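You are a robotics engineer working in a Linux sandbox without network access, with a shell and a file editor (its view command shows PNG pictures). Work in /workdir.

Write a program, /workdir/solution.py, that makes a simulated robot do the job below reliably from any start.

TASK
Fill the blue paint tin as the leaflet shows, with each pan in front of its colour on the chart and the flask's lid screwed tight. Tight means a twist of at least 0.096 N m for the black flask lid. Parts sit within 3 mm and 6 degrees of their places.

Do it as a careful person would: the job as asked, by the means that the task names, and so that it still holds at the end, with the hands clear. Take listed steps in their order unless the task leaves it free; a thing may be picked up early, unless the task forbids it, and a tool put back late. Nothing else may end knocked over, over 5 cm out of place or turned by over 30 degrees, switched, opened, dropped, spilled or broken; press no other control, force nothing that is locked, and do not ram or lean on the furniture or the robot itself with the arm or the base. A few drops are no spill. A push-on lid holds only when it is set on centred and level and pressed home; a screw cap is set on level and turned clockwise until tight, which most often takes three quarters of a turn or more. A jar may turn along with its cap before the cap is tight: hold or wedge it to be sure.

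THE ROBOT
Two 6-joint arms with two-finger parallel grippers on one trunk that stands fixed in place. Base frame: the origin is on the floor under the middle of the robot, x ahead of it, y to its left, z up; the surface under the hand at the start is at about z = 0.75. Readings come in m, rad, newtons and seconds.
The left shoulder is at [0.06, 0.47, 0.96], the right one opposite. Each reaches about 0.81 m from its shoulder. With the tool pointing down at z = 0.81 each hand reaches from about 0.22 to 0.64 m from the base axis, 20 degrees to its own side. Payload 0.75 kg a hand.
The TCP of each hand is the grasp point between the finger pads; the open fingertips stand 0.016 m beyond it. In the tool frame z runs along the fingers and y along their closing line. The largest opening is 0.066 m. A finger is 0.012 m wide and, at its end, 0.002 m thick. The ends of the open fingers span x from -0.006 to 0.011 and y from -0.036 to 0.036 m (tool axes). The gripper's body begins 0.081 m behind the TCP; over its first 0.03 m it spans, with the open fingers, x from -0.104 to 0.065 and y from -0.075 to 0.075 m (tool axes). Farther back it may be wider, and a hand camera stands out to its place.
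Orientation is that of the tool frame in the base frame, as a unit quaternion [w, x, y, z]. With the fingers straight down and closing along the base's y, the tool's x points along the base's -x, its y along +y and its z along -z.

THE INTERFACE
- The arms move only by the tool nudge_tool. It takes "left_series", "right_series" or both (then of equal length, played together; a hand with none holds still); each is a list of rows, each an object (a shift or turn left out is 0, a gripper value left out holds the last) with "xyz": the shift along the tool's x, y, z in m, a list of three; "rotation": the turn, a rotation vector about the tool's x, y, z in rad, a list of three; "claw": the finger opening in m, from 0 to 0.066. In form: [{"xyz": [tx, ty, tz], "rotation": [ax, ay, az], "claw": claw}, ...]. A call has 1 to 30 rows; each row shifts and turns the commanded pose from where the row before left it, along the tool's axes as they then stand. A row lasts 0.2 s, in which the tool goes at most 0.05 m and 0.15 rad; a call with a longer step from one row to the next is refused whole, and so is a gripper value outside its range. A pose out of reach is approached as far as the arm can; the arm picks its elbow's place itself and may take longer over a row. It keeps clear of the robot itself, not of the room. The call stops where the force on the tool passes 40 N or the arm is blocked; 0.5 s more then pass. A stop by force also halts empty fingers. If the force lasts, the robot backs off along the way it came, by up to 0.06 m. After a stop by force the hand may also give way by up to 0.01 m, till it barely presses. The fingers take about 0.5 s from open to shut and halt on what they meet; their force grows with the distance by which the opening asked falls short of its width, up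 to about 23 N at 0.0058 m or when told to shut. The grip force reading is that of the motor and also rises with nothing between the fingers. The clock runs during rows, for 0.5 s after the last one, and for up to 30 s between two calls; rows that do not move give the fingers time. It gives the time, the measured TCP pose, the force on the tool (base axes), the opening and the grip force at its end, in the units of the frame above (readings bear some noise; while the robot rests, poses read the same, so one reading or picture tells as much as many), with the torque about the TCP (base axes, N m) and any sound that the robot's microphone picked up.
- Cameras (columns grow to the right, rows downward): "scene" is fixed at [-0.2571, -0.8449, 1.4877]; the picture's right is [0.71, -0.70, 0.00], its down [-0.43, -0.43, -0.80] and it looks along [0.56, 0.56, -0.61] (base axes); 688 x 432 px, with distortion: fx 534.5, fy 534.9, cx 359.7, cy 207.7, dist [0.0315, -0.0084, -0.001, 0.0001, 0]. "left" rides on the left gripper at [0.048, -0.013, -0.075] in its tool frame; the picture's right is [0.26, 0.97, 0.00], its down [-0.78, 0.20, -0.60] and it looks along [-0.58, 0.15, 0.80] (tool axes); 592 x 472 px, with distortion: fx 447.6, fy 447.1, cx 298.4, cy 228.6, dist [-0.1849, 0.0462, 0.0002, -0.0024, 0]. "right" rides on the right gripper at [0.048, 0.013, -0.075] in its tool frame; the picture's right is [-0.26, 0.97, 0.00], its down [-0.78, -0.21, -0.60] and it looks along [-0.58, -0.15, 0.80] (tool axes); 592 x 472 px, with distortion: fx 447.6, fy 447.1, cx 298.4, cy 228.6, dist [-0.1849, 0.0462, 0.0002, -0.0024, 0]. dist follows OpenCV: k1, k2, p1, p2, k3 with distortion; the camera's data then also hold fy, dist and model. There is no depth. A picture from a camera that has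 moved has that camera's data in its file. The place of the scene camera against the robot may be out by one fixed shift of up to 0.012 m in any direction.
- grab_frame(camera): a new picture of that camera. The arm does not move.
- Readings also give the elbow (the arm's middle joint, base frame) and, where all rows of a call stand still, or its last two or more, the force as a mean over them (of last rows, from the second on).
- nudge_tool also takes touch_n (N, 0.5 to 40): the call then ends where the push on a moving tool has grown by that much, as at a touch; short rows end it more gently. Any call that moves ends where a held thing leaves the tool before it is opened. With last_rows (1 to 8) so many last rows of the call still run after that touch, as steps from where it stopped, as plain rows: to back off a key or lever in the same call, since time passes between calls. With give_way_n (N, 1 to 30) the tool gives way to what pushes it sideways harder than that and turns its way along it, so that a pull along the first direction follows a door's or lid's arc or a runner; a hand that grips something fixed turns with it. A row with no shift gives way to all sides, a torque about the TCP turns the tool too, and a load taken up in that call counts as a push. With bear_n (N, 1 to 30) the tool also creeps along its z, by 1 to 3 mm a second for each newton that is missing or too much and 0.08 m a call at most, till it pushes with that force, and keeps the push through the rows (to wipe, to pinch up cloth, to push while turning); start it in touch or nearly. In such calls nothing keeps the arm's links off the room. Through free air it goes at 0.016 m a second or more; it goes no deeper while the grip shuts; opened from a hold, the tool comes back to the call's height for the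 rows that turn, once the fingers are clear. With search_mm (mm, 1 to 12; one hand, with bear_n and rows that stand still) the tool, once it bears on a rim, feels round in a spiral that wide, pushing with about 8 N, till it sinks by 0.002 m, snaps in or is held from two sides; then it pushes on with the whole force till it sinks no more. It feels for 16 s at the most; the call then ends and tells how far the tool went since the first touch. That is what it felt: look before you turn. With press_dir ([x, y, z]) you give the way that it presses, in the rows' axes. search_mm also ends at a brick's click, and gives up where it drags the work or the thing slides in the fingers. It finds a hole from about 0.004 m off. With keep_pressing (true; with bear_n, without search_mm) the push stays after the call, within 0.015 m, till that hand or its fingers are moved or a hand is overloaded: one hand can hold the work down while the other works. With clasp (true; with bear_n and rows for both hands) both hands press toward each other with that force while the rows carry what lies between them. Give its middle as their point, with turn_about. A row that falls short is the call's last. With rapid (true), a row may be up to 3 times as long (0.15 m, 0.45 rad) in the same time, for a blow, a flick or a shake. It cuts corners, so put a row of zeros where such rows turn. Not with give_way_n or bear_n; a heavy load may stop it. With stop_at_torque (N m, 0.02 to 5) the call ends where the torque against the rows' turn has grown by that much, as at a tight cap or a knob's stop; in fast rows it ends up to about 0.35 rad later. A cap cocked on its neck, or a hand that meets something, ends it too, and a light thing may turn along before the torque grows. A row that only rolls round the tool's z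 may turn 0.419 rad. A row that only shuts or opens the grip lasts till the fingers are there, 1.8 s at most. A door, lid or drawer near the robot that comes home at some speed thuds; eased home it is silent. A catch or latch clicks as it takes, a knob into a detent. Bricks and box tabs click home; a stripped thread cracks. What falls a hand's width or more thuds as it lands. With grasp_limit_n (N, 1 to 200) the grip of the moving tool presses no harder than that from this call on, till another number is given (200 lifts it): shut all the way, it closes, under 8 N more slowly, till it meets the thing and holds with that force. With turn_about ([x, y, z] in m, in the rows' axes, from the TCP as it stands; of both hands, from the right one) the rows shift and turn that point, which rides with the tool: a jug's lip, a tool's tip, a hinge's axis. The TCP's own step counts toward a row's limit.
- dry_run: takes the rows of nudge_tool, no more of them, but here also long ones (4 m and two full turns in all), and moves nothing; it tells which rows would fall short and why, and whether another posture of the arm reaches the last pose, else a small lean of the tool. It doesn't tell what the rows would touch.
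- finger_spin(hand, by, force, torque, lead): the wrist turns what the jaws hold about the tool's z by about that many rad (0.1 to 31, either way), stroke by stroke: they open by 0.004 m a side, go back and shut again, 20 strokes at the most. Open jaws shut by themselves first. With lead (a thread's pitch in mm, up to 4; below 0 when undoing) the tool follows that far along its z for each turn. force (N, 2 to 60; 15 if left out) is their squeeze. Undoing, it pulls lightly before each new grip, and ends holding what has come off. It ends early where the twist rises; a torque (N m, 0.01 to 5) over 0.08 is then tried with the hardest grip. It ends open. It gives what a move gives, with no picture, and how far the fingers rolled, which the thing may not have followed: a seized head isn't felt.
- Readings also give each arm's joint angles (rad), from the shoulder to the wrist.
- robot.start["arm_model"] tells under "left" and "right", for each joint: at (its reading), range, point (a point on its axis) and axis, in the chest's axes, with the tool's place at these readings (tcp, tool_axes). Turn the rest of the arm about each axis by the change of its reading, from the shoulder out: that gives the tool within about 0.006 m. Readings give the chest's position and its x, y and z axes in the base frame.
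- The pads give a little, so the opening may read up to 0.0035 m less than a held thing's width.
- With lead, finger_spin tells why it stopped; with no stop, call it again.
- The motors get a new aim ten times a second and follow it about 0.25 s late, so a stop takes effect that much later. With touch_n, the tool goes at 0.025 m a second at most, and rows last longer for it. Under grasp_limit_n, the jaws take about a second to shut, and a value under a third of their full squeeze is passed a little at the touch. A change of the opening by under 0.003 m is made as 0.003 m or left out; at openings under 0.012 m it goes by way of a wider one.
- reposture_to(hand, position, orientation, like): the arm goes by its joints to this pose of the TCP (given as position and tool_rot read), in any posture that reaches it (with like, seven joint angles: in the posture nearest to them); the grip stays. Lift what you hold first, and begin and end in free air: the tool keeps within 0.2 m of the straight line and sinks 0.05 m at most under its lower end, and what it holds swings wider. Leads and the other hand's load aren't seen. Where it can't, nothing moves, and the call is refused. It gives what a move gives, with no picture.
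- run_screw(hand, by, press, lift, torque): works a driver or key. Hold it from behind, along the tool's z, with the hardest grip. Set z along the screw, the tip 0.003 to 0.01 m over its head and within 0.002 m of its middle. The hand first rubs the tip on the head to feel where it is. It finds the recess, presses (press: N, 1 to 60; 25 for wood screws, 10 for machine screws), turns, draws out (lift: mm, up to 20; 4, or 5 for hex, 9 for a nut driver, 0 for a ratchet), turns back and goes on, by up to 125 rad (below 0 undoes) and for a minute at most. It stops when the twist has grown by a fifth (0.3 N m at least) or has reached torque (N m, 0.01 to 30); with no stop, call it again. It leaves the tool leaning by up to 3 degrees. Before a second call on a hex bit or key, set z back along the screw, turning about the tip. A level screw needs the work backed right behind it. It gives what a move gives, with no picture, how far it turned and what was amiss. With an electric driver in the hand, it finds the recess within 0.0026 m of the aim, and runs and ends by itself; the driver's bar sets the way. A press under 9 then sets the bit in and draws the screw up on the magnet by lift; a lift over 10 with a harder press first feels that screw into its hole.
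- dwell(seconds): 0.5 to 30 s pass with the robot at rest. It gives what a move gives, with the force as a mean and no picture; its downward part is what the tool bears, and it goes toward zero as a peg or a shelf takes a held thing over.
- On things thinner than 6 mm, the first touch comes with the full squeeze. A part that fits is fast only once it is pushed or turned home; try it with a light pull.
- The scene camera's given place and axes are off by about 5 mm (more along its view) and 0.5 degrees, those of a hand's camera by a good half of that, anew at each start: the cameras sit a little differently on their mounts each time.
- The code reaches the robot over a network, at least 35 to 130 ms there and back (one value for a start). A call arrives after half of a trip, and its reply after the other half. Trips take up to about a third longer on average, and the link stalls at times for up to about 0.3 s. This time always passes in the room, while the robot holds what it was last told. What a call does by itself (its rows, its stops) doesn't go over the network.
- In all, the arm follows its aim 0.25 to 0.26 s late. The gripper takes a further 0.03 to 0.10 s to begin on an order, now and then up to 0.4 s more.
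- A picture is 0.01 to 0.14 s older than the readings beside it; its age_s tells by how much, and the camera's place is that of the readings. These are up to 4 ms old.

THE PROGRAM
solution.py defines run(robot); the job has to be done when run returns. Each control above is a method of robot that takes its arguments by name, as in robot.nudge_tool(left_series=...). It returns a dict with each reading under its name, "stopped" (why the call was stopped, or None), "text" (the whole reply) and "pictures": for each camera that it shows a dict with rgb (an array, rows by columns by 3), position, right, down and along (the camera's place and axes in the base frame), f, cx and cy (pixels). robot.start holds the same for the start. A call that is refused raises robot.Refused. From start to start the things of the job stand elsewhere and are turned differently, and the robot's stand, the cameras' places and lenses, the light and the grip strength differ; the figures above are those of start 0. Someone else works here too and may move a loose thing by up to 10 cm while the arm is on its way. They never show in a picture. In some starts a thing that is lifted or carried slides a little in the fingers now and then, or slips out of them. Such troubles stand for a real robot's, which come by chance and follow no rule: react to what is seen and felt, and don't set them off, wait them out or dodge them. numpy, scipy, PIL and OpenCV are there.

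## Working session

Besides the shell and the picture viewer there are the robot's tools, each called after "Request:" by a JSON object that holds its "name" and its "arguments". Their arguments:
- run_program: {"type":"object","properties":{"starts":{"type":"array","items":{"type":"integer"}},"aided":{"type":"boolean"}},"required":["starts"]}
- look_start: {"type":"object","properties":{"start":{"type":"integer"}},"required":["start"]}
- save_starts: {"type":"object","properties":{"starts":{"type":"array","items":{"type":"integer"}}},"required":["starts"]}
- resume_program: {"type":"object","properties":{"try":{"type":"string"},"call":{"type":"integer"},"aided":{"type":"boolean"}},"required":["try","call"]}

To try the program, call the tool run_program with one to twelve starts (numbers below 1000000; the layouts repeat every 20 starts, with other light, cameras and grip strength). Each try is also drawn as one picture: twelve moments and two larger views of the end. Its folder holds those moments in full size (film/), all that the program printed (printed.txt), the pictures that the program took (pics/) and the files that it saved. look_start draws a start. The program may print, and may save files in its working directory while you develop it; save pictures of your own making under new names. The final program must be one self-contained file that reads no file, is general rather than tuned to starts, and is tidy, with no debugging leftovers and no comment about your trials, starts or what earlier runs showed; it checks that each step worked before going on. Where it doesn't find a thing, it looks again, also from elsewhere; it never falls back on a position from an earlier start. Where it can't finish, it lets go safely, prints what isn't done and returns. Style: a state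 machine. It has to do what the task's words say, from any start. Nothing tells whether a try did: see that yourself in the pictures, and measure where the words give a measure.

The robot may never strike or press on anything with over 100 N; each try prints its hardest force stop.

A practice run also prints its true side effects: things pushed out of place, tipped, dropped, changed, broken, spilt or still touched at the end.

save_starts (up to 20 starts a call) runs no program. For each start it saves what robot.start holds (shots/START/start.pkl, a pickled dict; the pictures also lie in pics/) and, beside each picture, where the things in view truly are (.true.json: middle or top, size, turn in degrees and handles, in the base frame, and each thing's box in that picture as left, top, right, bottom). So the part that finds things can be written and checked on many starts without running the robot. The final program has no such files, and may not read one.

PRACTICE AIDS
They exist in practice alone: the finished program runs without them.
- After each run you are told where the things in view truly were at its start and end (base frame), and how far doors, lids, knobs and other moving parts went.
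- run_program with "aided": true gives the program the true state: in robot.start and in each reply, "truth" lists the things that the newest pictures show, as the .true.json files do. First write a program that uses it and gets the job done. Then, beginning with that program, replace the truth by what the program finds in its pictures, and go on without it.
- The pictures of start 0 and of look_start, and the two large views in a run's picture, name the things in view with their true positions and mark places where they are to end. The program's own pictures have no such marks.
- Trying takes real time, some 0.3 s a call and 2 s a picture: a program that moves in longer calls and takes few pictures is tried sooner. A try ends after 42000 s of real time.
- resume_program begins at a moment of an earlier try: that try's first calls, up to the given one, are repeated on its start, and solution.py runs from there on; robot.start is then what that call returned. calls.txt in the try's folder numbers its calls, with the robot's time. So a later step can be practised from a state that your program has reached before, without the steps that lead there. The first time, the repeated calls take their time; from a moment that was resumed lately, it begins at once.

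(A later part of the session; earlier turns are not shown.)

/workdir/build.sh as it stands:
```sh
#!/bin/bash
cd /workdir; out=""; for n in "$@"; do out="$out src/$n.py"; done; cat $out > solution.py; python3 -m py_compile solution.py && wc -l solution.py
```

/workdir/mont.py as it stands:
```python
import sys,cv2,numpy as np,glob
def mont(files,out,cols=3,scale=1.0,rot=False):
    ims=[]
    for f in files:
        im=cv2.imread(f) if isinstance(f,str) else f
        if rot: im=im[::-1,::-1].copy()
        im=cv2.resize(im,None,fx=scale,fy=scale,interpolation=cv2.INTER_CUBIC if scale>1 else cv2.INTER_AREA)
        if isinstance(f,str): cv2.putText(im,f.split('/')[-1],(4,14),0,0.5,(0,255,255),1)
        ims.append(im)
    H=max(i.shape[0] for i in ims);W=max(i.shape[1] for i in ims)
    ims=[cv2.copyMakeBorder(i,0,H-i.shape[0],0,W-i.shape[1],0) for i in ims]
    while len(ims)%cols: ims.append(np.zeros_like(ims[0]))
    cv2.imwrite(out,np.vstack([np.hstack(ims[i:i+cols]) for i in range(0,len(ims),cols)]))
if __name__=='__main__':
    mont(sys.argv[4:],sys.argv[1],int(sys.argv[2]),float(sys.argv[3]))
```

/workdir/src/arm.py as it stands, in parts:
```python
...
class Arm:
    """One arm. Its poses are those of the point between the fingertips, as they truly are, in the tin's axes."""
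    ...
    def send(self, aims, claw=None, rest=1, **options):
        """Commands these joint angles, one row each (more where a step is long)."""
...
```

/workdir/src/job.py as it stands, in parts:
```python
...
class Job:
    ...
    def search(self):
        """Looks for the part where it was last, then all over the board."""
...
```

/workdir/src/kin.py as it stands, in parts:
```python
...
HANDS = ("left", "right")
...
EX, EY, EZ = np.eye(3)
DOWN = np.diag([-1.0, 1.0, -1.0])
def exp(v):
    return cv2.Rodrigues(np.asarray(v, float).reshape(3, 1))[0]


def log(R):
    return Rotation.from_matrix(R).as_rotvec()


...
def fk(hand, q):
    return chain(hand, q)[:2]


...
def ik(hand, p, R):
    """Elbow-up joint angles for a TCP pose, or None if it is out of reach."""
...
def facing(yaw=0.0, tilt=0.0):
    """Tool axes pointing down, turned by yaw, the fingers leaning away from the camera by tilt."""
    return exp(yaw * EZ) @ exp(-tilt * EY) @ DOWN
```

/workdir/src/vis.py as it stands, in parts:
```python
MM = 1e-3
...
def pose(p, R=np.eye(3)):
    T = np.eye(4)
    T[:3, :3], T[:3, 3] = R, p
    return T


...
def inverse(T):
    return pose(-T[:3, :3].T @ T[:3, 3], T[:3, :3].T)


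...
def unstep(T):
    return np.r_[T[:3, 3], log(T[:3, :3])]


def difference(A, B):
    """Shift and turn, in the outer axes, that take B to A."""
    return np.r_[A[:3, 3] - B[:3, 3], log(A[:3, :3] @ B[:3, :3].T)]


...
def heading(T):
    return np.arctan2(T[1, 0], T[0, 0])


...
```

```bash
cd /workdir && sed -n 1,45p runs/017_start8/printed.txt | cut -c1-170; python3 - <<'E'
import pickle,numpy as np
np.set_printoptions(precision=2,suppress=True,linewidth=200)
L=pickle.load(open('/workdir/runs/017_start8/log.pkl','rb'))
n=0
for e in L:
    if 'r' in e and e['h']=='right' and 'goal' in e and e['goal'][2,3]<0.03:
        n+=1
        if n<7: print(e['r']['text'].split('\n')[0][:200], '| F',e['r']['right_ft_force'],'pos',e['r']['right_position'],'q',e['q'])
        if n==2: print(e['r']['text'])
E
python3 mont.py v/c.png 2 0.9 runs/017_start8/film/$(ls runs/017_start8/film | sed -n 4p) runs/017_start8/film/$(ls runs/017_start8/film | sed -n 6p) $(ls runs/017_start8/pics/*right.png | sed -n '4,5p')
```

```text
PREPARE None
LOCATE_TIN None
   look 1 left True [-261.1  -55.2    0.8  -72.6   28.  -130.3] t 12.4
   look 2 left True [ -8.1  -4.2   1.1 -18.6  31.4   9.7] t 14.9
   look 3 left True [-1.2  1.2  0.5  5.5  6.6 -3. ] t 17.4
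     anchor [252.3  42.6 765.5   0.    0.    1.4]
SURVEY None
   look 4 left True [-7.3 -0.2  2.3 -7.8  2.4  0.3] t 20.7
     seen [('orange pan', [47, 156, 0]), ('purple pan', [-19, 225, -4]), ('teal pan', [43, 226, -6]), ('green pan', [-19, 165, -2]), ('brush', [115, 208, 14])]
   look 5 right True [18.4 10.3  1.2 -5.5 27.1 10.4] t 31.0
     seen [('red pan', [58, -156, 0])]
   look 6 right True [ 15.6   2.   -2.1 -14.1  -7.7   0.1] t 33.9
     seen [('yellow pan', [-19, -225, 0]), ('red pan', [58, -156, -1]), ('blue pan', [-19, -165, -2]), ('brown pan', [42, -226, -5]), ('flask', [115, -175, 1]), ('flask l
PLAN yellow pan right cost 3.7 tilt 15 final
PICK yellow pan
   look 7 right False [0. 0. 0. 0. 0. 0.] t 39.2
     fit yellow pan 1.0 [ -23.4 -221.9    0.1    0.1   -0.7 -174.6]
     seen [('yellow pan', [-23, -223, -1]), ('brown pan', [37, -222, -1])]
     move 10 [ 1.  -0.4  6.8 -0.9 -1.5 -8.6] q3 1.96
     move 10 [ 0.5 -1.6  7.2 -7.2  1.2 -6.7] q3 1.96
     move 10 [ 0.5 -1.5  7.1 -6.5  1.1 -4.6] q3 1.96
   look 8 right False [0. 0. 0. 0. 0. 0.] t 43.7
     fit yellow pan 1.0 [ -23.6 -221.8   -0.2   -0.1   -0.9 -174.6]
     move 10 [ 0.7 -1.5 17.7 -4.   0.7 -4.8] q3 1.96
     move 10 [ -0.9  -3.6  17.1 -14.    7.   -6.8] q3 1.96
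     move 10 [ 0.  -2.2 17.3 -7.7  3.8 -4.7] q3 1.96
Trouble: the fingers missed the yellow pan
RECOVER yellow pan
SEARCH yellow pan
   look 9 right False [0. 0. 0. 0. 0. 0.] t 55.2
     seen [('yellow pan', [-21, -221, 2]), ('red pan', [58, -152, 0]), ('blue pan', [-20, -161, -1]), ('brown pan', [41, -222, -2]), ('flask', [117, -170, -1]), ('flask l
PLAN yellow pan right cost 3.6 tilt 15 final
PICK yellow pan
   look 10 right True [ 3.1 -1.2 -0.7  2.8 11.5 -3.8] t 60.4
     fit yellow pan 1.0 [ -18.9 -225.4    0.8    0.2    0.1    5.1]
     seen [('yellow pan', [-19, -225, -1]), ('blue pan', [-19, -164, -1]), ('brown pan', [42, -224, -2])]
     move 10 [ 0.5 -3.2 16.9 -4.1  5.  -6.2] q3 2.29
     move 10 [-0.  -3.9 16.5 -9.4  3.9 -4.2] q3 2.29
     move 10 [ -0.6  -5.1  14.6 -17.    6.4  -9.9] q3 2.29
   look 11 right True [0.1 0.  0.1 1.4 1.1 0.9] t 65.8
     fit yellow pan 1.0 [ -18.8 -225.3    0.2    0.1   -0.     5.1]
     move 10 [  0.8  -3.7  15.3 -16.    1.   -5.3] q3 2.29
     move 10 [  0.6  -2.   16.   -6.7   2.2 -10. ] q3 2.29
     move 10 [  0.2  -3.4  15.5 -12.3   2.7  -4.6] q3 2.30
Trouble: the fingers missed the yellow pan
t: 41.3 | F [2.0, 2.0, 2.8] pos [0.2322, -0.1705, 0.7964] q [ 1.14  0.43  1.96 -0.19  0.97  2.62]
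t: 42.5 | F [0.0, -0.8, 3.0] pos [0.2318, -0.1717, 0.7969] q [ 1.14  0.43  1.96 -0.19  0.98  2.62]
t: 42.5
left_position: [0.2844, 0.4329, 1.0936]
left_tool_rot: [-0.007, -0.061, 0.997, 0.042]
left_ft_force: [5.2, -2.1, 3.5]
left_wrist_torque: [-0.03, -0.11, 0.04]
left_finger_gap: 0.0659
left_grip_force: 0.0
left_joint angles: [0.23, -0.405, 0.0, 1.864, -0.077, 1.719, 0.342]
left_elbow: [-0.002, 0.4851, 1.2591]
right_position: [0.2318, -0.1717, 0.7969]
right_tool_rot: [0.101, 0.622, 0.772, -0.083]
right_ft_force: [0.0, -0.8, 3.0]
right_wrist_torque: [-0.1, 0.03, -0.05]
right_finger_gap: 0.0422
right_grip_force: 0.0
right_joint angles: [1.138, 0.428, 0.0, 1.958, -0.188, 0.976, 2.616]
right_elbow: [0.1352, -0.3078, 1.2079]
right joints allow a turn about the tool's z of: [0.349, -2.094]
chest position: [0.0, -0.0, 0.9601]
chest axes: [[1.0, 0.0, 0.0], [0.0, 1.0, 0.0], [0.0, 0.0, 1.0]]
t: 43.7 | F [1.3, 0.9, 2.6] pos [0.2318, -0.1716, 0.7969] q [ 1.14  0.43  1.96 -0.19  0.97  2.61]
t: 45.1 | F [1.7, 2.1, 4.1] pos [0.2318, -0.1715, 0.7964] q [ 1.14  0.43  1.96 -0.19  0.97  2.61]
t: 46.5 | F [-0.1, -2.5, 3.5] pos [0.2306, -0.1736, 0.7955] q [ 1.14  0.43  1.96 -0.18  0.98  2.61]
t: 48.0 | F [0.6, 0.4, 3.1] pos [0.2315, -0.1723, 0.7957] q [ 1.14  0.43  1.96 -0.19  0.97  2.61]
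```

View /workdir/v/c.png

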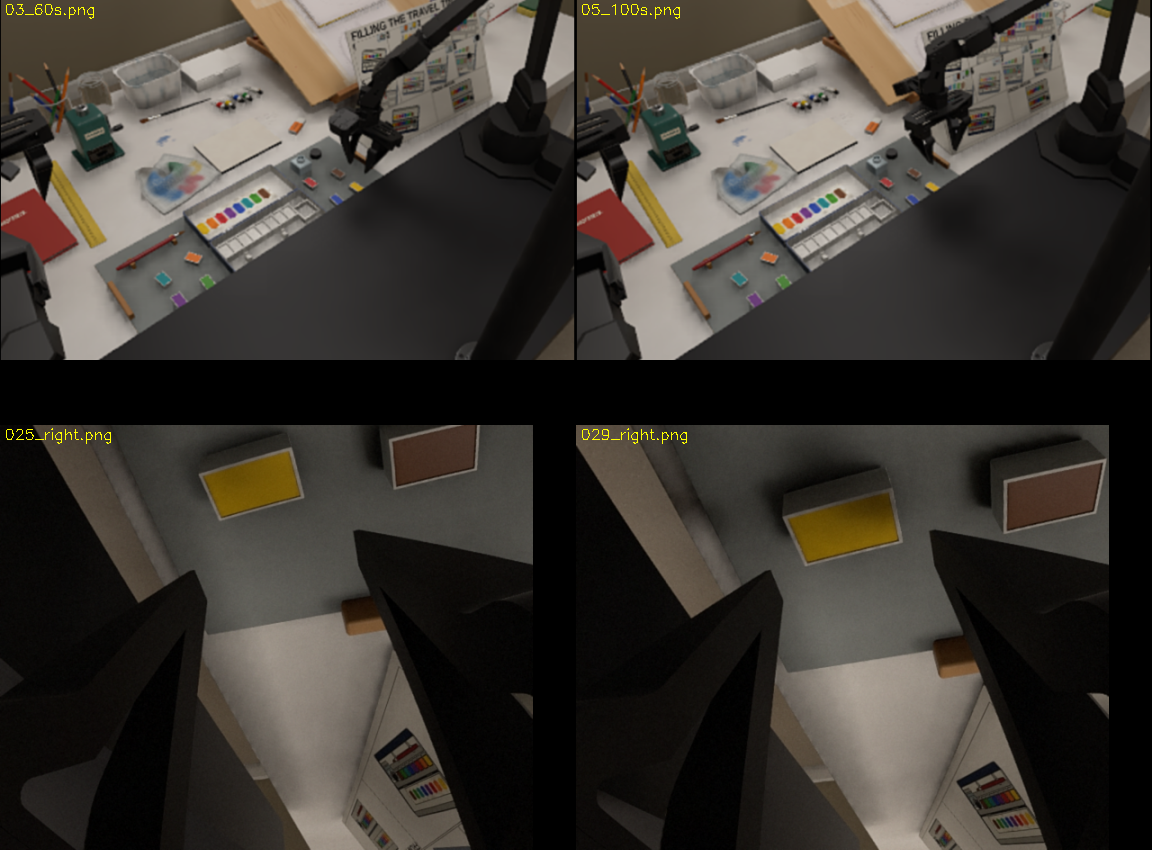

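```bash
cd /workdir && cat > src/exp9.py <<'E'

def run(robot):
    arm=Arm(robot,"right")
    def dry(poses):
        rows=[];C=arm.command
        for T in poses:
            d=unstep(inverse(C)@T);C=T;rows.append({"xyz":d[:3].tolist(),"rotation":d[3:].tolist()})
        return robot.dry_run(right_series=rows)
    r=dry([pose([0.3,-0.17,0.95],facing(np.pi/2,0.26))]+[pose([0.26-0.005*i,-0.17,0.775],facing(np.pi/2,0.26)) for i in range(16)])
    print({k:v for k,v in r.items() if k not in('pictures','text')});print(r['text'])
    print({k:v for k,v in robot.start.items() if k not in('pictures','text','arm_model')}.keys())
E
./build.sh kin vis model arm exp9
```

```text
936 solution.py
```

Request:
{"name": "run_program", "arguments": {"starts": [8]}}

```text
start 8: the program ran to its end; ended at 0 s after 1 calls; force stops 0; side effects: none; picture: runs/018_start8/film.png
truly, at the start (base frame, m): yellow paint pan middle [0.233, -0.175, 0.762], turned -85.0 degrees; orange paint pan middle [0.299, 0.206, 0.762], turned 120.0 degrees; red paint pan middle [0.31, -0.106, 0.762], turned -86.0 degrees; purple paint pan middle [0.233, 0.275, 0.762], turned -90.0 degrees; blue paint pan middle [0.233, -0.115, 0.762], turned -94.0 degrees; teal paint pan middle [0.293, 0.275, 0.762], turned -82.0 degrees; green paint pan middle [0.233, 0.215, 0.762], turned -92.0 degrees; brown paint pan middle [0.293, -0.175, 0.762], turned -84.0 degrees; red travel brush middle [0.367, 0.258, 0.77], turned -34.0 degrees; square water flask middle [0.367, -0.125, 0.774], turned -90.0 degrees; black flask lid middle [0.381, -0.183, 0.763], turned -62.0 degrees; eraser middle [0.5, -0.225, 0.756], turned -65.0 degrees; blue paint tin middle [0.252, 0.05, 0.769], turned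 -90.0 degrees; paint tin lid middle [0.356, 0.05, 0.762], turned to 180.0 degrees (shut 0.0, open 180.0); paint parts board middle [0.305, 0.05, 0.761], turned -90.0 degrees; watercolour block middle [0.54, -0.065, 0.754], turned -90.0 degrees
truly, at the end (base frame, m): yellow paint pan middle [0.233, -0.175, 0.762], turned -85.0 degrees; orange paint pan middle [0.299, 0.206, 0.762], turned 120.0 degrees; red paint pan middle [0.31, -0.106, 0.762], turned -86.0 degrees; purple paint pan middle [0.233, 0.275, 0.762], turned -90.0 degrees; blue paint pan middle [0.233, -0.115, 0.762], turned -94.0 degrees; teal paint pan middle [0.293, 0.275, 0.762], turned -82.0 degrees; green paint pan middle [0.233, 0.215, 0.762], turned -92.0 degrees; brown paint pan middle [0.293, -0.175, 0.762], turned -84.0 degrees; red travel brush middle [0.367, 0.258, 0.77], turned -34.0 degrees; square water flask middle [0.367, -0.125, 0.774], turned -90.0 degrees; black flask lid middle [0.381, -0.183, 0.763], turned -62.0 degrees; eraser middle [0.5, -0.225, 0.756], turned -65.0 degrees; blue paint tin middle [0.252, 0.05, 0.769], turned -90.0 degrees; paint tin lid middle [0.356, 0.05, 0.762], turned to 180.0 degrees (shut 0.0, open 180.0); paint parts board middle [0.305, 0.05, 0.761], turned -90.0 degrees; watercolour block middle [0.54, -0.065, 0.754], turned -90.0 degrees
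truly, parts that move: paint tin lid turns from 0 (shut) to 180 (open) degrees: 180 at the start, 180 to 180 on the way, 180 at the end
{'stopped': None, 'right hand would fall short': "row 7, 8, 9, 10, 11, 12, 13, 14, 15, 16, 17 (row 7: the arm would meet the robot's body; short by 0.004 m and 0.0 rad; no clear posture reaches the last pose from here)"}
right hand would fall short: row 7, 8, 9, 10, 11, 12, 13, 14, 15, 16, 17 (row 7: the arm would meet the robot's body; short by 0.004 m and 0.0 rad; no clear posture reaches the last pose from here)
dict_keys(['stopped', 't', 'left_position', 'left_tool_rot', 'left_ft_force', 'left_wrist_torque', 'left_finger_gap', 'left_grip_force', 'left_joint angles', 'left_elbow', 'right_position', 'right_tool_rot', 'right_ft_force', 'right_wrist_torque', 'right_finger_gap', 'right_grip_force', 'right_joint angles', 'right_elbow', 'chest position', 'chest axes'])
```

```bash
cd /workdir && cat > src/exp9.py <<'E'

import re,pickle
def run(robot):
    out=[];rng=np.random.default_rng(0)
    arms={h:Arm(robot,h) for h in HANDS}
    for h,arm in arms.items():
        arm.send([ik(h,np.array([0.3,arm.side*0.4,1.08]),facing())])
    def dry(arm,poses,claw):
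        rows=[];C=arm.command
        for T in poses:
            d=unstep(inverse(C)@T);C=T;rows.append({"xyz":d[:3].tolist(),"rotation":d[3:].tolist(),"claw":claw})
        return robot.dry_run(**{arm.hand+'_series':rows})['text']
    def probe(h,y,z,R,claw):
        arm=arms[h];xs=0.29-0.005*np.arange(27)
        t=dry(arm,[pose([0.3,y,1.0],facing(np.clip(heading(pose([0,0,0],R@DOWN.T)),-1.5,1.5))),pose([0.3,y,1.0],R),pose([0.3,y,z],R)]+[pose([x,y,z],R) for x in xs],claw)
        m=re.search(r'\(row (\d+): ([^;]*); short by ([\d.]+)',t)
        out.append((h,y,z,R,claw,t,m and (int(m[1]),m[2],float(m[3]))))
    for h,s in(("right",-1),("left",1)):
        for claw in (0.066,0.04,0.01): probe(h,s*0.17,0.775,facing(-s*np.pi/2),claw)
        for y in (0.4,0.3,0.1,0.0,-0.05): probe(h,s*y,0.775,facing(-s*np.pi/2),0.04)
        for z in (0.76,0.79,0.805,0.82,0.835,0.85,0.87,0.9,0.93): probe(h,s*0.17,z,facing(-s*np.pi/2),0.04)
        for yaw in range(-105,136,15):
            for z in (0.775,0.81): probe(h,s*0.12,z,facing(-s*np.radians(yaw)),0.04)
        for i in range(70):
            probe(h,s*rng.uniform(-0.02,0.35),rng.uniform(0.765,0.87),exp(rng.uniform(-0.15,0.3)*EY)@facing(-s*rng.uniform(-1.7,2.2),rng.uniform(-0.2,0.45)),0.04)
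    pickle.dump(out,open('probe.pkl','wb'))
E
./build.sh kin vis model arm exp9
```

```text
951 solution.py
```

Request:
{"name": "run_program", "arguments": {"starts": [8]}}

```text
start 8: the program ran to its end; ended at 30 s after 244 calls; force stops 0; side effects: none; picture: runs/019_start8/film.png
truly, at the start (base frame, m): yellow paint pan middle [0.233, -0.175, 0.762], turned -85.0 degrees; orange paint pan middle [0.299, 0.206, 0.762], turned 120.0 degrees; red paint pan middle [0.31, -0.106, 0.762], turned -86.0 degrees; purple paint pan middle [0.233, 0.275, 0.762], turned -90.0 degrees; blue paint pan middle [0.233, -0.115, 0.762], turned -94.0 degrees; teal paint pan middle [0.293, 0.275, 0.762], turned -82.0 degrees; green paint pan middle [0.233, 0.215, 0.762], turned -92.0 degrees; brown paint pan middle [0.293, -0.175, 0.762], turned -84.0 degrees; red travel brush middle [0.367, 0.258, 0.77], turned -34.0 degrees; square water flask middle [0.367, -0.125, 0.774], turned -90.0 degrees; black flask lid middle [0.381, -0.183, 0.763], turned -62.0 degrees; eraser middle [0.5, -0.225, 0.756], turned -65.0 degrees; blue paint tin middle [0.252, 0.05, 0.769], turned -90.0 degrees; paint tin lid middle [0.356, 0.05, 0.762], turned to 180.0 degrees (shut 0.0, open 180.0); paint parts board middle [0.305, 0.05, 0.761], turned -90.0 degrees; watercolour block middle [0.54, -0.065, 0.754], turned -90.0 degrees
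truly, at the end (base frame, m): yellow paint pan middle [0.233, -0.175, 0.762], turned -85.0 degrees; orange paint pan middle [0.299, 0.206, 0.762], turned 120.0 degrees; red paint pan middle [0.31, -0.106, 0.762], turned -86.0 degrees; purple paint pan middle [0.233, 0.275, 0.762], turned -90.0 degrees; blue paint pan middle [0.233, -0.115, 0.762], turned -94.0 degrees; teal paint pan middle [0.293, 0.275, 0.762], turned -82.0 degrees; green paint pan middle [0.233, 0.215, 0.762], turned -92.0 degrees; brown paint pan middle [0.293, -0.175, 0.762], turned -84.0 degrees; red travel brush middle [0.367, 0.258, 0.77], turned -34.0 degrees; square water flask middle [0.367, -0.125, 0.774], turned -90.0 degrees; black flask lid middle [0.381, -0.183, 0.763], turned -62.0 degrees; paint tin leaflet middle [0.364, -0.519, 0.883], turned -96.0 degrees; creature sketch middle [0.584, -0.573, 0.835], its own corners [[0.501, -0.454, 0.797], [0.501, -0.692, 0.796], [0.667, -0.692, 0.874], [0.667, -0.454, 0.874]], 93% lying open; eraser middle [0.5, -0.225, 0.756], turned -65.0 degrees; notebook middle [0.59, 0.445, 0.756], turned -86.0 degrees
truly, parts that move: paint tin lid turns from 0 (shut) to 180 (open) degrees: 180 at the start, 180 to 180 on the way, 180 at the end
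```

```bash
cd /workdir && cat > t9.py <<'E'
from ov import *
O=pickle.load(open('runs/019_start8/probe.pkl','rb'))
for i,(h,y,z,R,claw,t,m) in enumerate(O):
    if i%121<51 and (h=='right' or i%121<8):
        yaw=np.degrees(heading(pose([0,0,0],R@DOWN.T)))
        print(h[0],'y %.2f z %.3f yaw %.0f claw %.2f'%(y,z,yaw,claw), None if not m else ('%.3f'%(0.29-0.005*(m[0]-4)),m[1][14:],m[2]) )
E
python3 t9.py
```

```text
r y -0.17 z 0.775 yaw 90 claw 0.07 ('0.235', "meet the robot's body", 0.004)
r y -0.17 z 0.775 yaw 90 claw 0.04 ('0.235', "meet the robot's body", 0.004)
r y -0.17 z 0.775 yaw 90 claw 0.01 ('0.235', "meet the robot's body", 0.004)
r y -0.40 z 0.775 yaw 90 claw 0.04 ('0.235', "meet the robot's body", 0.004)
r y -0.30 z 0.775 yaw 90 claw 0.04 ('0.235', "meet the robot's body", 0.004)
r y -0.10 z 0.775 yaw 90 claw 0.04 ('0.235', "meet the robot's body", 0.004)
r y -0.00 z 0.775 yaw 90 claw 0.04 ('0.235', "meet the robot's body", 0.004)
r y 0.05 z 0.775 yaw 90 claw 0.04 ('0.305', 'etched', 0.019)
r y -0.17 z 0.760 yaw 90 claw 0.04 ('0.250', "meet the robot's body", 0.004)
r y -0.17 z 0.790 yaw 90 claw 0.04 ('0.230', "meet the robot's body", 0.007)
r y -0.17 z 0.805 yaw 90 claw 0.04 ('0.230', "meet the robot's body", 0.004)
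r y -0.17 z 0.820 yaw 90 claw 0.04 ('0.220', "meet the robot's body", 0.007)
r y -0.17 z 0.835 yaw 90 claw 0.04 ('0.215', "meet the robot's body", 0.005)
r y -0.17 z 0.850 yaw 90 claw 0.04 ('0.210', "meet the robot's body", 0.004)
r y -0.17 z 0.870 yaw 90 claw 0.04 None
r y -0.17 z 0.900 yaw 90 claw 0.04 None
r y -0.17 z 0.930 yaw 90 claw 0.04 None
r y -0.12 z 0.775 yaw -105 claw 0.04 ('0.235', "meet the robot's body", 0.008)
r y -0.12 z 0.810 yaw -105 claw 0.04 ('0.230', "meet the robot's body", 0.004)
r y -0.12 z 0.775 yaw -90 claw 0.04 ('0.235', "meet the robot's body", 0.003)
r y -0.12 z 0.810 yaw -90 claw 0.04 ('0.225', "meet the robot's body", 0.006)
r y -0.12 z 0.775 yaw -75 claw 0.04 ('0.235', "meet the robot's body", 0.007)
r y -0.12 z 0.810 yaw -75 claw 0.04 ('0.225', "meet the robot's body", 0.008)
r y -0.12 z 0.775 yaw -60 claw 0.04 ('0.240', "meet the robot's body", 0.003)
r y -0.12 z 0.810 yaw -60 claw 0.04 ('0.225', "meet the robot's body", 0.007)
r y -0.12 z 0.775 yaw -45 claw 0.04 ('0.235', "meet the robot's body", 0.004)
r y -0.12 z 0.810 yaw -45 claw 0.04 ('0.220', "meet the robot's body", 0.007)
r y -0.12 z 0.775 yaw -30 claw 0.04 ('0.225', "meet the robot's body", 0.007)
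r y -0.12 z 0.810 yaw -30 claw 0.04 ('0.215', "meet the robot's body", 0.004)
r y -0.12 z 0.775 yaw -15 claw 0.04 ('0.215', "meet the robot's body", 0.005)
r y -0.12 z 0.810 yaw -15 claw 0.04 ('0.200', "meet the robot's body", 0.008)
r y -0.12 z 0.775 yaw 0 claw 0.04 ('0.200', "meet the robot's body", 0.006)
r y -0.12 z 0.810 yaw 0 claw 0.04 ('0.190', "meet the robot's body", 0.005)
r y -0.12 z 0.775 yaw 15 claw 0.04 ('0.215', "meet the robot's body", 0.005)
r y -0.12 z 0.810 yaw 15 claw 0.04 ('0.205', "meet the robot's body", 0.003)
r y -0.12 z 0.775 yaw 30 claw 0.04 ('0.225', "meet the robot's body", 0.007)
r y -0.12 z 0.810 yaw 30 claw 0.04 ('0.215', "meet the robot's body", 0.004)
r y -0.12 z 0.775 yaw 45 claw 0.04 ('0.235', "meet the robot's body", 0.004)
r y -0.12 z 0.810 yaw 45 claw 0.04 ('0.220', "meet the robot's body", 0.007)
r y -0.12 z 0.775 yaw 60 claw 0.04 ('0.240', "meet the robot's body", 0.004)
r y -0.12 z 0.810 yaw 60 claw 0.04 ('0.225', "meet the robot's body", 0.008)
r y -0.12 z 0.775 yaw 75 claw 0.04 ('0.240', "meet the robot's body", 0.003)
r y -0.12 z 0.810 yaw 75 claw 0.04 ('0.230', "meet the robot's body", 0.004)
r y -0.12 z 0.775 yaw 90 claw 0.04 ('0.235', "meet the robot's body", 0.004)
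r y -0.12 z 0.810 yaw 90 claw 0.04 ('0.225', "meet the robot's body", 0.006)
r y -0.12 z 0.775 yaw 105 claw 0.04 ('0.235', "meet the robot's body", 0.008)
r y -0.12 z 0.810 yaw 105 claw 0.04 ('0.230', "meet the robot's body", 0.004)
r y -0.12 z 0.775 yaw 120 claw 0.04 ('0.240', "meet the robot's body", 0.003)
r y -0.12 z 0.810 yaw 120 claw 0.04 ('0.225', "meet the robot's body", 0.007)
r y -0.12 z 0.775 yaw 135 claw 0.04 ('0.235', "meet the robot's body", 0.004)
r y -0.12 z 0.810 yaw 135 claw 0.04 ('0.220', "meet the robot's body", 0.008)
l y 0.17 z 0.775 yaw -90 claw 0.07 ('0.235', "meet the robot's body", 0.004)
l y 0.17 z 0.775 yaw -90 claw 0.04 ('0.235', "meet the robot's body", 0.004)
l y 0.17 z 0.775 yaw -90 claw 0.01 ('0.235', "meet the robot's body", 0.004)
l y 0.40 z 0.775 yaw -90 claw 0.04 ('0.235', "meet the robot's body", 0.004)
l y 0.30 z 0.775 yaw -90 claw 0.04 ('0.235', "meet the robot's body", 0.004)
l y 0.10 z 0.775 yaw -90 claw 0.04 ('0.235', "meet the robot's body", 0.004)
l y 0.00 z 0.775 yaw -90 claw 0.04 ('0.235', "meet the robot's body", 0.004)
l y -0.05 z 0.775 yaw -90 claw 0.04 ('0.305', 'etched', 0.019)
```

```bash
cd /workdir && cat > t10.py <<'E'
from ov import *
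from scipy.optimize import least_squares
L=pickle.load(open('runs/017_start8/log.pkl','rb'))
n=0
for e in L:
    if 'r' in e and e['h']=='right' and 'goal' in e:
        n+=1
        if n<24: print('t',e['r']['t'],'goal z %.0f'%(e['goal'][2,3]*1e3),'err',difference(e['pose'],e['goal'])*1e3,'aim',fk('right',e['aims'][-1])[0]*1e3, e['r']['text'].split('\n')[0][:80])
O=pickle.load(open('runs/019_start8/probe.pkl','rb'))
D=[(z,R,0.29-0.005*(m[0]-4),m[2]) for h,y,z,R,claw,t,m in O if m and 'body' in m[1] and m[0]>4]
N=[(z,R) for h,y,z,R,claw,t,m in O if not m]
print(len(D),len(N),len(O))
def pts(p):
    a=np.array([(x,s*p[2],0.016) for x in(-p[3],p[3]) for s in(-1,1)]);b=np.array([(x,s*p[4],-0.06) for x in(-p[5],p[6]) for s in(-1,1)])
    c=np.array([(x,s*y,z) for x,y in((-p[7],p[8]),(p[9],p[10]),(p[12],p[11]),(-p[13],p[11])) for s in(-1,1) for z in(-0.08,-0.1,-0.12)])
    return np.vstack([a+(b-a)*t for t in np.linspace(0,1,16)]+[c])
def depth(p,x,z,R):
    X=pts(p)@R.T+[x,0,z];return np.minimum(p[0]-X[:,0],p[1]-X[:,2]).max()
def xb(p,z,R):
    X=pts(p)@R.T+[0,0,z];return (p[0]-X[:,0]-np.maximum(X[:,2]-p[1],0)*3).max()
p0=np.array([0.16,0.85,0.04,0.01,0.07,0.03,0.03,0.104,0.03,0.065,0.03,0.075,0.03,0.03])
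f=lambda p:np.r_[[(xb(p,z,R)-(x+s))*1e3 for z,R,x,s in D],(p-p0)*30]
r=least_squares(f,p0,loss='soft_l1');np.set_printoptions(precision=4);print(r.x);e=f(r.x)[:len(D)];print(np.percentile(e,[0,5,25,50,75,95,100]))
print([round(xb(r.x,z,R),3) for z,R in N])
E
python3 t10.py
```

```text
t 3.9 goal z 324 err [-0.7  1.2  0.4 -4.5  4.5 -0.1] aim [ 243.6 -381.2 1098. ] t: 3.9
t 27.9 goal z 324 err [ 0.5 -1.6 -0.2  0.3 -0.3 -1.2] aim [ 243.2 -111.1 1102.7] t: 27.9
t 31.0 goal z 148 err [ 0.1  0.  -2.4 -0.6 -2.3  1.1] aim [250.8  34.1 928.2] t: 31.0
t 33.9 goal z 150 err [ 2.4  0.4  0.4 -0.4 -5.1 -3.7] aim [ 279.5 -125.6  929.4] t: 33.9
t 39.2 goal z 50 err [-0.2  0.3 -0.5  0.3 -3.3  1.4] aim [ 234.4 -171.9  823.3] t: 39.2
t 41.3 goal z 18 err [ 1.  -0.4  6.8 -0.9 -1.5 -8.6] aim [ 229.9 -169.7  791.3] t: 41.3
t 42.5 goal z 18 err [ 0.5 -1.6  7.2 -7.2  1.2 -6.7] aim [ 230.  -169.5  791.1] t: 42.5
t 43.7 goal z 18 err [ 0.5 -1.5  7.1 -6.5  1.1 -4.6] aim [ 230.  -169.2  791.1] t: 43.7
t 45.1 goal z 7 err [ 0.7 -1.5 17.7 -4.   0.7 -4.8] aim [ 229.8 -168.8  779.9] t: 45.1
t 46.5 goal z 7 err [ -0.9  -3.6  17.1 -14.    7.   -6.8] aim [ 229.8 -168.7  779.9] t: 46.5
t 48.0 goal z 7 err [ 0.  -2.2 17.3 -7.7  3.8 -4.7] aim [ 229.9 -168.6  779.9] t: 48.0
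t 55.2 goal z 112 err [ 2.1 -0.6 19.5 -0.2 -2.4 -5.6] aim [ 205.9 -160.1  890. ] t: 55.2
t 60.4 goal z 52 err [  0.5  -3.5  16.3 -11.8   3.8  -5.7] aim [ 234.3 -170.2  824.3] t: 60.4
t 63.0 goal z 18 err [ 0.5 -3.2 16.9 -4.1  5.  -6.2] aim [ 229.5 -171.   791.6] t: 63.0
t 64.3 goal z 18 err [-0.  -3.9 16.5 -9.4  3.9 -4.2] aim [ 229.6 -170.9  791.7] t: 64.3
t 65.8 goal z 18 err [ -0.6  -5.1  14.6 -17.    6.4  -9.9] aim [ 229.7 -170.8  791.7] t: 65.8
t 67.6 goal z 7 err [  0.8  -3.7  15.3 -16.    1.   -5.3] aim [ 229.7 -170.9  780.6] t: 67.6
t 69.0 goal z 7 err [  0.6  -2.   16.   -6.7   2.2 -10. ] aim [ 229.7 -170.7  780.7] t: 69.0
t 70.5 goal z 7 err [  0.2  -3.4  15.5 -12.3   2.7  -4.6] aim [ 229.8 -170.7  780.7] t: 70.5
t 77.9 goal z 112 err [ 1.9 -0.5 15.7 -3.2  0.9 -6. ] aim [ 207.6 -156.9  887.5] t: 77.9
t 82.7 goal z 51 err [ 1.5  0.2 15.9 -0.   2.  -4. ] aim [ 232.5 -162.4  828.3] t: 82.7
t 85.1 goal z 18 err [ 0.4 -1.4 16.5 -2.8  3.3 -2.9] aim [ 230.2 -168.4  791.7] t: 85.1
t 86.5 goal z 18 err [ 0.3 -1.3 16.  -3.7  3.6 -2.7] aim [ 230.2 -168.3  791.7] t: 86.5
215 22 242
[0.1806 0.8445 0.034  0.0003 0.0587 0.025  0.0251 0.0941 0.0201 0.0462 0.0274 0.0731 0.0159 0.03  ]
[-10.3858  -2.9949  -0.8718   0.0573   0.8348   2.8101  33.6609]
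[np.float64(0.186), np.float64(0.096), np.float64(0.006), np.float64(0.199), np.float64(0.157), np.float64(0.202), np.float64(0.204), np.float64(0.212), np.float64(0.212), np.float64(0.215), np.float64(0.21), np.float64(0.176), np.float64(0.166), np.float64(0.216), np.float64(0.164), np.float64(0.186), np.float64(0.096), np.float64(0.006), np.float64(0.194), np.float64(0.211), np.float64(0.178), np.float64(0.207)]
```

```bash
cd /workdir && cat > t10.py <<'E'
from ov import *
O=pickle.load(open('runs/019_start8/probe.pkl','rb'))
D=[(z,R,0.29-0.005*(m[0]-4),m[2]) for h,y,z,R,claw,t,m in O if m and 'body' in m[1] and m[0]>4]
D+=[(z,R,0.16,-1) for h,y,z,R,claw,t,m in O if not m]
def pts(a,b,c,d,e):
    return MM*np.array([(u*(a+b*back), s*min(c+d*back,e), 16-back) for back in range(0,92,5) for u in(-1,1) for s in(-1,1)]
      +[(x,s*y,z) for x,y in((-100,22),(52,28),(18,74),(-30,74)) for s in(-1,1) for z in(-80,-95,-110)])
def xb(P,z,R,xp=0.18,zp=0.845):
    X=P@R.T+[0,0,z];k=X[:,2]<zp
    return (xp-X[k,0]).max() if k.any() else 0.16
for prm in [(1,0.29,33,0.42,59),(2,0.28,32,0.42,59),(2,0.28,31,0.42,58)]:
  for zp in (0.843,0.847,0.85):
    P=pts(*prm);e=np.array([(xb(P,z,R,zp=zp)-(x+s))*1e3 for z,R,x,s in D if s>0]);print(prm,zp,np.percentile(e,[0,2,5,25,50,75,95,100]))
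P=pts(2,0.28,32,0.42,59)
for z,R,x,s in D:
    e=(xb(P,z,R,zp=0.847)-(x+s))*1e3
    if s>0 and abs(e)>6: print('%.3f'%z,np.degrees(log(R@DOWN.T)),'%.3f %.3f'%(x,s),'%.1f'%e)
E
python3 t10.py
```

```text
(1, 0.29, 33, 0.42, 59) 0.843 [-6.6 -5.4 -3.4 -1.3 -0.2  0.4  2.  11.2]
(1, 0.29, 33, 0.42, 59) 0.847 [-6.6 -4.7 -1.8  0.   0.9  2.2  4.4 13.2]
(1, 0.29, 33, 0.42, 59) 0.85 [-6.6 -3.2 -1.4  0.7  1.7  4.2  6.3 44.2]
(2, 0.28, 32, 0.42, 59) 0.843 [-6.4 -5.1 -3.3 -1.3 -0.6  0.2  2.  11.9]
(2, 0.28, 32, 0.42, 59) 0.847 [-6.4 -4.4 -2.   0.   0.9  1.8  4.  13.9]
(2, 0.28, 32, 0.42, 59) 0.85 [-6.4 -3.  -1.5  0.5  1.7  3.7  5.8 44.2]
(2, 0.28, 31, 0.42, 58) 0.843 [-6.5 -5.6 -3.9 -2.  -1.3 -0.6  1.1 11.6]
(2, 0.28, 31, 0.42, 58) 0.847 [-6.5 -4.9 -2.5 -0.9  0.1  1.   3.1 40.9]
(2, 0.28, 31, 0.42, 58) 0.85 [-6.5 -3.7 -2.3 -0.1  1.2  2.9  5.  43.6]
0.854 [ 2.5 -1.1 14.8] 0.170 0.008 13.9
0.773 [ -1.4 -11.5  32. ] 0.240 0.003 10.4
0.772 [-0.4 18.1 -8.9] 0.195 0.004 -6.4
```

```bash
cd /workdir && for s in 0 3 5 6 7 9 10; do echo == $s; awk '/PLAN brush/{f=1} /RELEASE brush/{c=1} f{print} c&&/fit/{exit}' runs/017_start$s/printed.txt | grep -E "PLAN|fit|gap|move 2" | cut -c1-90 | sed 's/fit brush//;s/  */ /g' | tr '\n' '|'; echo; done; for s in 0 3 5 6 7 9 10; do echo $s $(grep -c INSERT runs/017_start$s/printed.txt) $(grep -c "move 1.5" runs/017_start$s/printed.txt) $(grep Trouble runs/017_start$s/printed.txt | grep -v brush | sort | uniq -c | tr '\n' ';') $(grep TEXT runs/017_start$s/printed.txt | head -3); done
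```

```text
== 0
PLAN brush left cost 0.0 tilt 0 final| 1.0 [118.6 207.8 15. 0.5 -0. -0.5]| 1.0 [118.5 208.5 15.6 0.9 -0. -0.4]| gap 8.0 held [ 0. -1. -0.1 -0.1 -0. 0. ]| 1.0 [-26.9 30.6 42.2 -0. -0. -0. ]| 1.0 [-26.9 30. 42.1 0.5 -0. 0. ]| 1.0 [-24.6 29.9 31.6 -0.2 -0.1 -0.2]| 1.0 [-24.6 29.8 31.6 -0.2 -0.1 -0.2]| move 2 [ 0.3 -1.2 2.3 -5.9 -3.9 -3.9] q3 1.27| 1.0 [-24.8 28.4 26.1 -0.3 -0.2 -0.2]| 1.0 [-24.8 28.3 26. -0.2 -0.2 -0.1]| 1.0 [-24.7 26.2 23.9 0.2 -0. 0. ]|
== 3
PLAN brush left cost 0.0 tilt 0 final| 1.0 [115.2 207.9 15.8 0.4 -0. 0.2]| 1.0 [115.1 207.9 15.7 0.8 0. 0.4]| gap 7.7 held [-0. 0.4 -0.3 0.2 0. 0. ]| 1.0 [-27.3 33.9 41.2 0.7 0.3 0. ]| 1.0 [-27.3 33.8 41.2 0.8 0.3 0. ]| 1.0 [-25.3 29.4 32.2 -0.1 -0. 0.1]| 1.0 [-25.3 29.9 32.2 -0.7 -0. 0. ]| move 2 [ 0.2 -0.6 1.5 -4.2 -2. -0.7] q3 1.52| 0.93 [-24.8 29. 25.3 -0.3 -0.1 -0.1]| 0.96 [-24.8 29.5 25.3 -1. -0.1 -0.2]| 1.0 [-24.5 26.6 22.4 0.2 -0. -0.1]|
== 5
PLAN brush left cost 0.0 tilt 0 final| 1.0 [117.3 206.6 15.8 0.5 -0. 0.3]| 0.99 [117.4 206.7 15.8 0.9 0. 0.3]| gap 7.8 held [-0. 0.7 -0.7 0.1 0. 0. ]| 1.0 [-26.4 29.6 45. 0. -0.2 0.2]| 1.0 [-26.5 29.5 45.3 0.5 -0.2 0.2]| 1.0 [-25.5 29.2 32.6 0.2 0. 0.1]| 1.0 [-25.6 29.1 32.6 0.3 0. 0.1]| move 2 [-0. -1. 2.2 -2.1 -4.7 -0.7] q3 1.40| 1.0 [-24.9 28.7 26.1 -0.2 -0.3 -0. ]| 1.0 [-25. 28.7 26.2 -0.5 -0.3 -0.1]| 1.0 [-24.7 27.8 24.4 0.3 -0. 0. ]|
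== 6
PLAN brush left cost 0.0 tilt 0 final| 1.0 [115. 205.8 13.9 0.5 -0. 0.2]| 1.0 [114.9 205.9 14.3 0.8 -0. 0.3]| gap 7.8 held [-0. 0. 0.3 -0.1 -0. 0. ]| 1.0 [-26.2 32.6 43.6 0.2 0.2 0.3]| 1.0 [-26.2 32.4 43.8 0.7 0.2 0.3]| 1.0 [-24.4 29.5 33.1 -0.1 -0.1 -0.2]| 1.0 [-24.4 29.7 33.1 -0.2 -0.1 -0.2]| move 2 [-0.5 -0.3 0.9 0.8 3.3 2.4] q3 2.14| 0.94 [-25.3 29.5 24.8 -0. 0.2 0. ]| 0.94 [-25.2 29.6 24.5 -0.5 0.2 -0. ]| 1.0 [-24.8 26.5 21.2 0.2 -0. 0.1]|
== 7
PLAN brush left cost 0.0 tilt 0 final| 1.0 [115.9 207.5 15.3 0.5 0. 0.2]| 1.0 [115.8 207.9 15.7 0.9 -0. 0.3]| gap 8.0 held [-0. 0.1 0.5 -0.1 -0. 0. ]| 1.0 [-27. 32.4 41.6 0.5 0.4 -0.1]| 1.0 [-27. 31.7 41.5 1.1 0.4 -0. ]| 1.0 [-24.3 29.9 32.4 0. -0.1 0. ]| 1.0 [-24.3 29.5 32.3 0.2 -0.1 0. ]| move 2 [-0. -0.7 1.7 -2.7 0.2 -3.7] q3 1.72| 1.0 [-24.9 29.3 25.7 -0.1 0. -0.2]| 1.0 [-24.9 28.7 25.5 0.3 0. -0.1]| 1.0 [-24.6 26.7 23.3 0.2 -0. -0. ]|
== 9
PLAN brush left cost 0.0 tilt 0 final| 1.0 [115.6 207.7 16. 0.6 0. 0. ]| 1.0 [115.7 207.9 16.2 1.1 0. 0.1]| gap 8.0 held [ 0. -0.9 -0.1 -0.2 -0. 0. ]| 1.0 [-25.6 29.9 42.9 -0. -0.1 -0.3]| 1.0 [-25.6 29.3 42.9 0.6 -0.1 -0.2]| 1.0 [-24.5 28.4 32.7 -0. -0. -0. ]| 1.0 [-24.5 28.1 32.7 0.2 -0. -0. ]| move 2 [ 0.1 -1.3 2.1 -6. 2.3 -1.6] q3 1.87| 1.0 [-24.9 28.9 26.3 -0.2 0.1 -0.1]| 1.0 [-24.9 28.1 26.2 0.5 0.1 -0. ]| 1.0 [-24.7 27.1 25.5 0.3 -0. 0. ]|
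== 10
PLAN brush left cost 0.0 tilt 0 final| 1.0 [118.3 208.9 15.9 0.4 -0. -0.5]| 1.0 [118.5 208.9 15.7 0.8 -0. -0.4]| gap 7.9 held [-0. 0.5 1.2 -0.1 -0. 0. ]| 1.0 [-28. 32.7 43.3 0.4 0.2 -0.2]| 1.0 [-28.1 31.9 43.5 1.4 0.2 -0.1]| 1.0 [-24.9 29.5 33.3 -0.1 -0.1 -0. ]| 1.0 [-24.9 29. 33.2 0.4 -0.1 0. ]| move 2 [ 0.3 -0.2 2.4 0.3 -2.5 -0.3] q3 1.28| 1.0 [-24.9 29.9 26.4 0.1 -0.1 -0. ]| 1.0 [-24.9 29.3 26.2 0.6 -0.1 0.1]| 1.0 [-24.7 28.4 25.3 0.2 -0. 0.1]|
0 9 9 1 Trouble: the flask lid is not where it was;
3 9 9 1 Trouble: the red pan is not where it was;
5 9 9
6 8 8
7 8 8
9 9 9 1 Trouble: the yellow pan is not where it was;
10 9 9 1 Trouble: the blue pan is not where it was;
```

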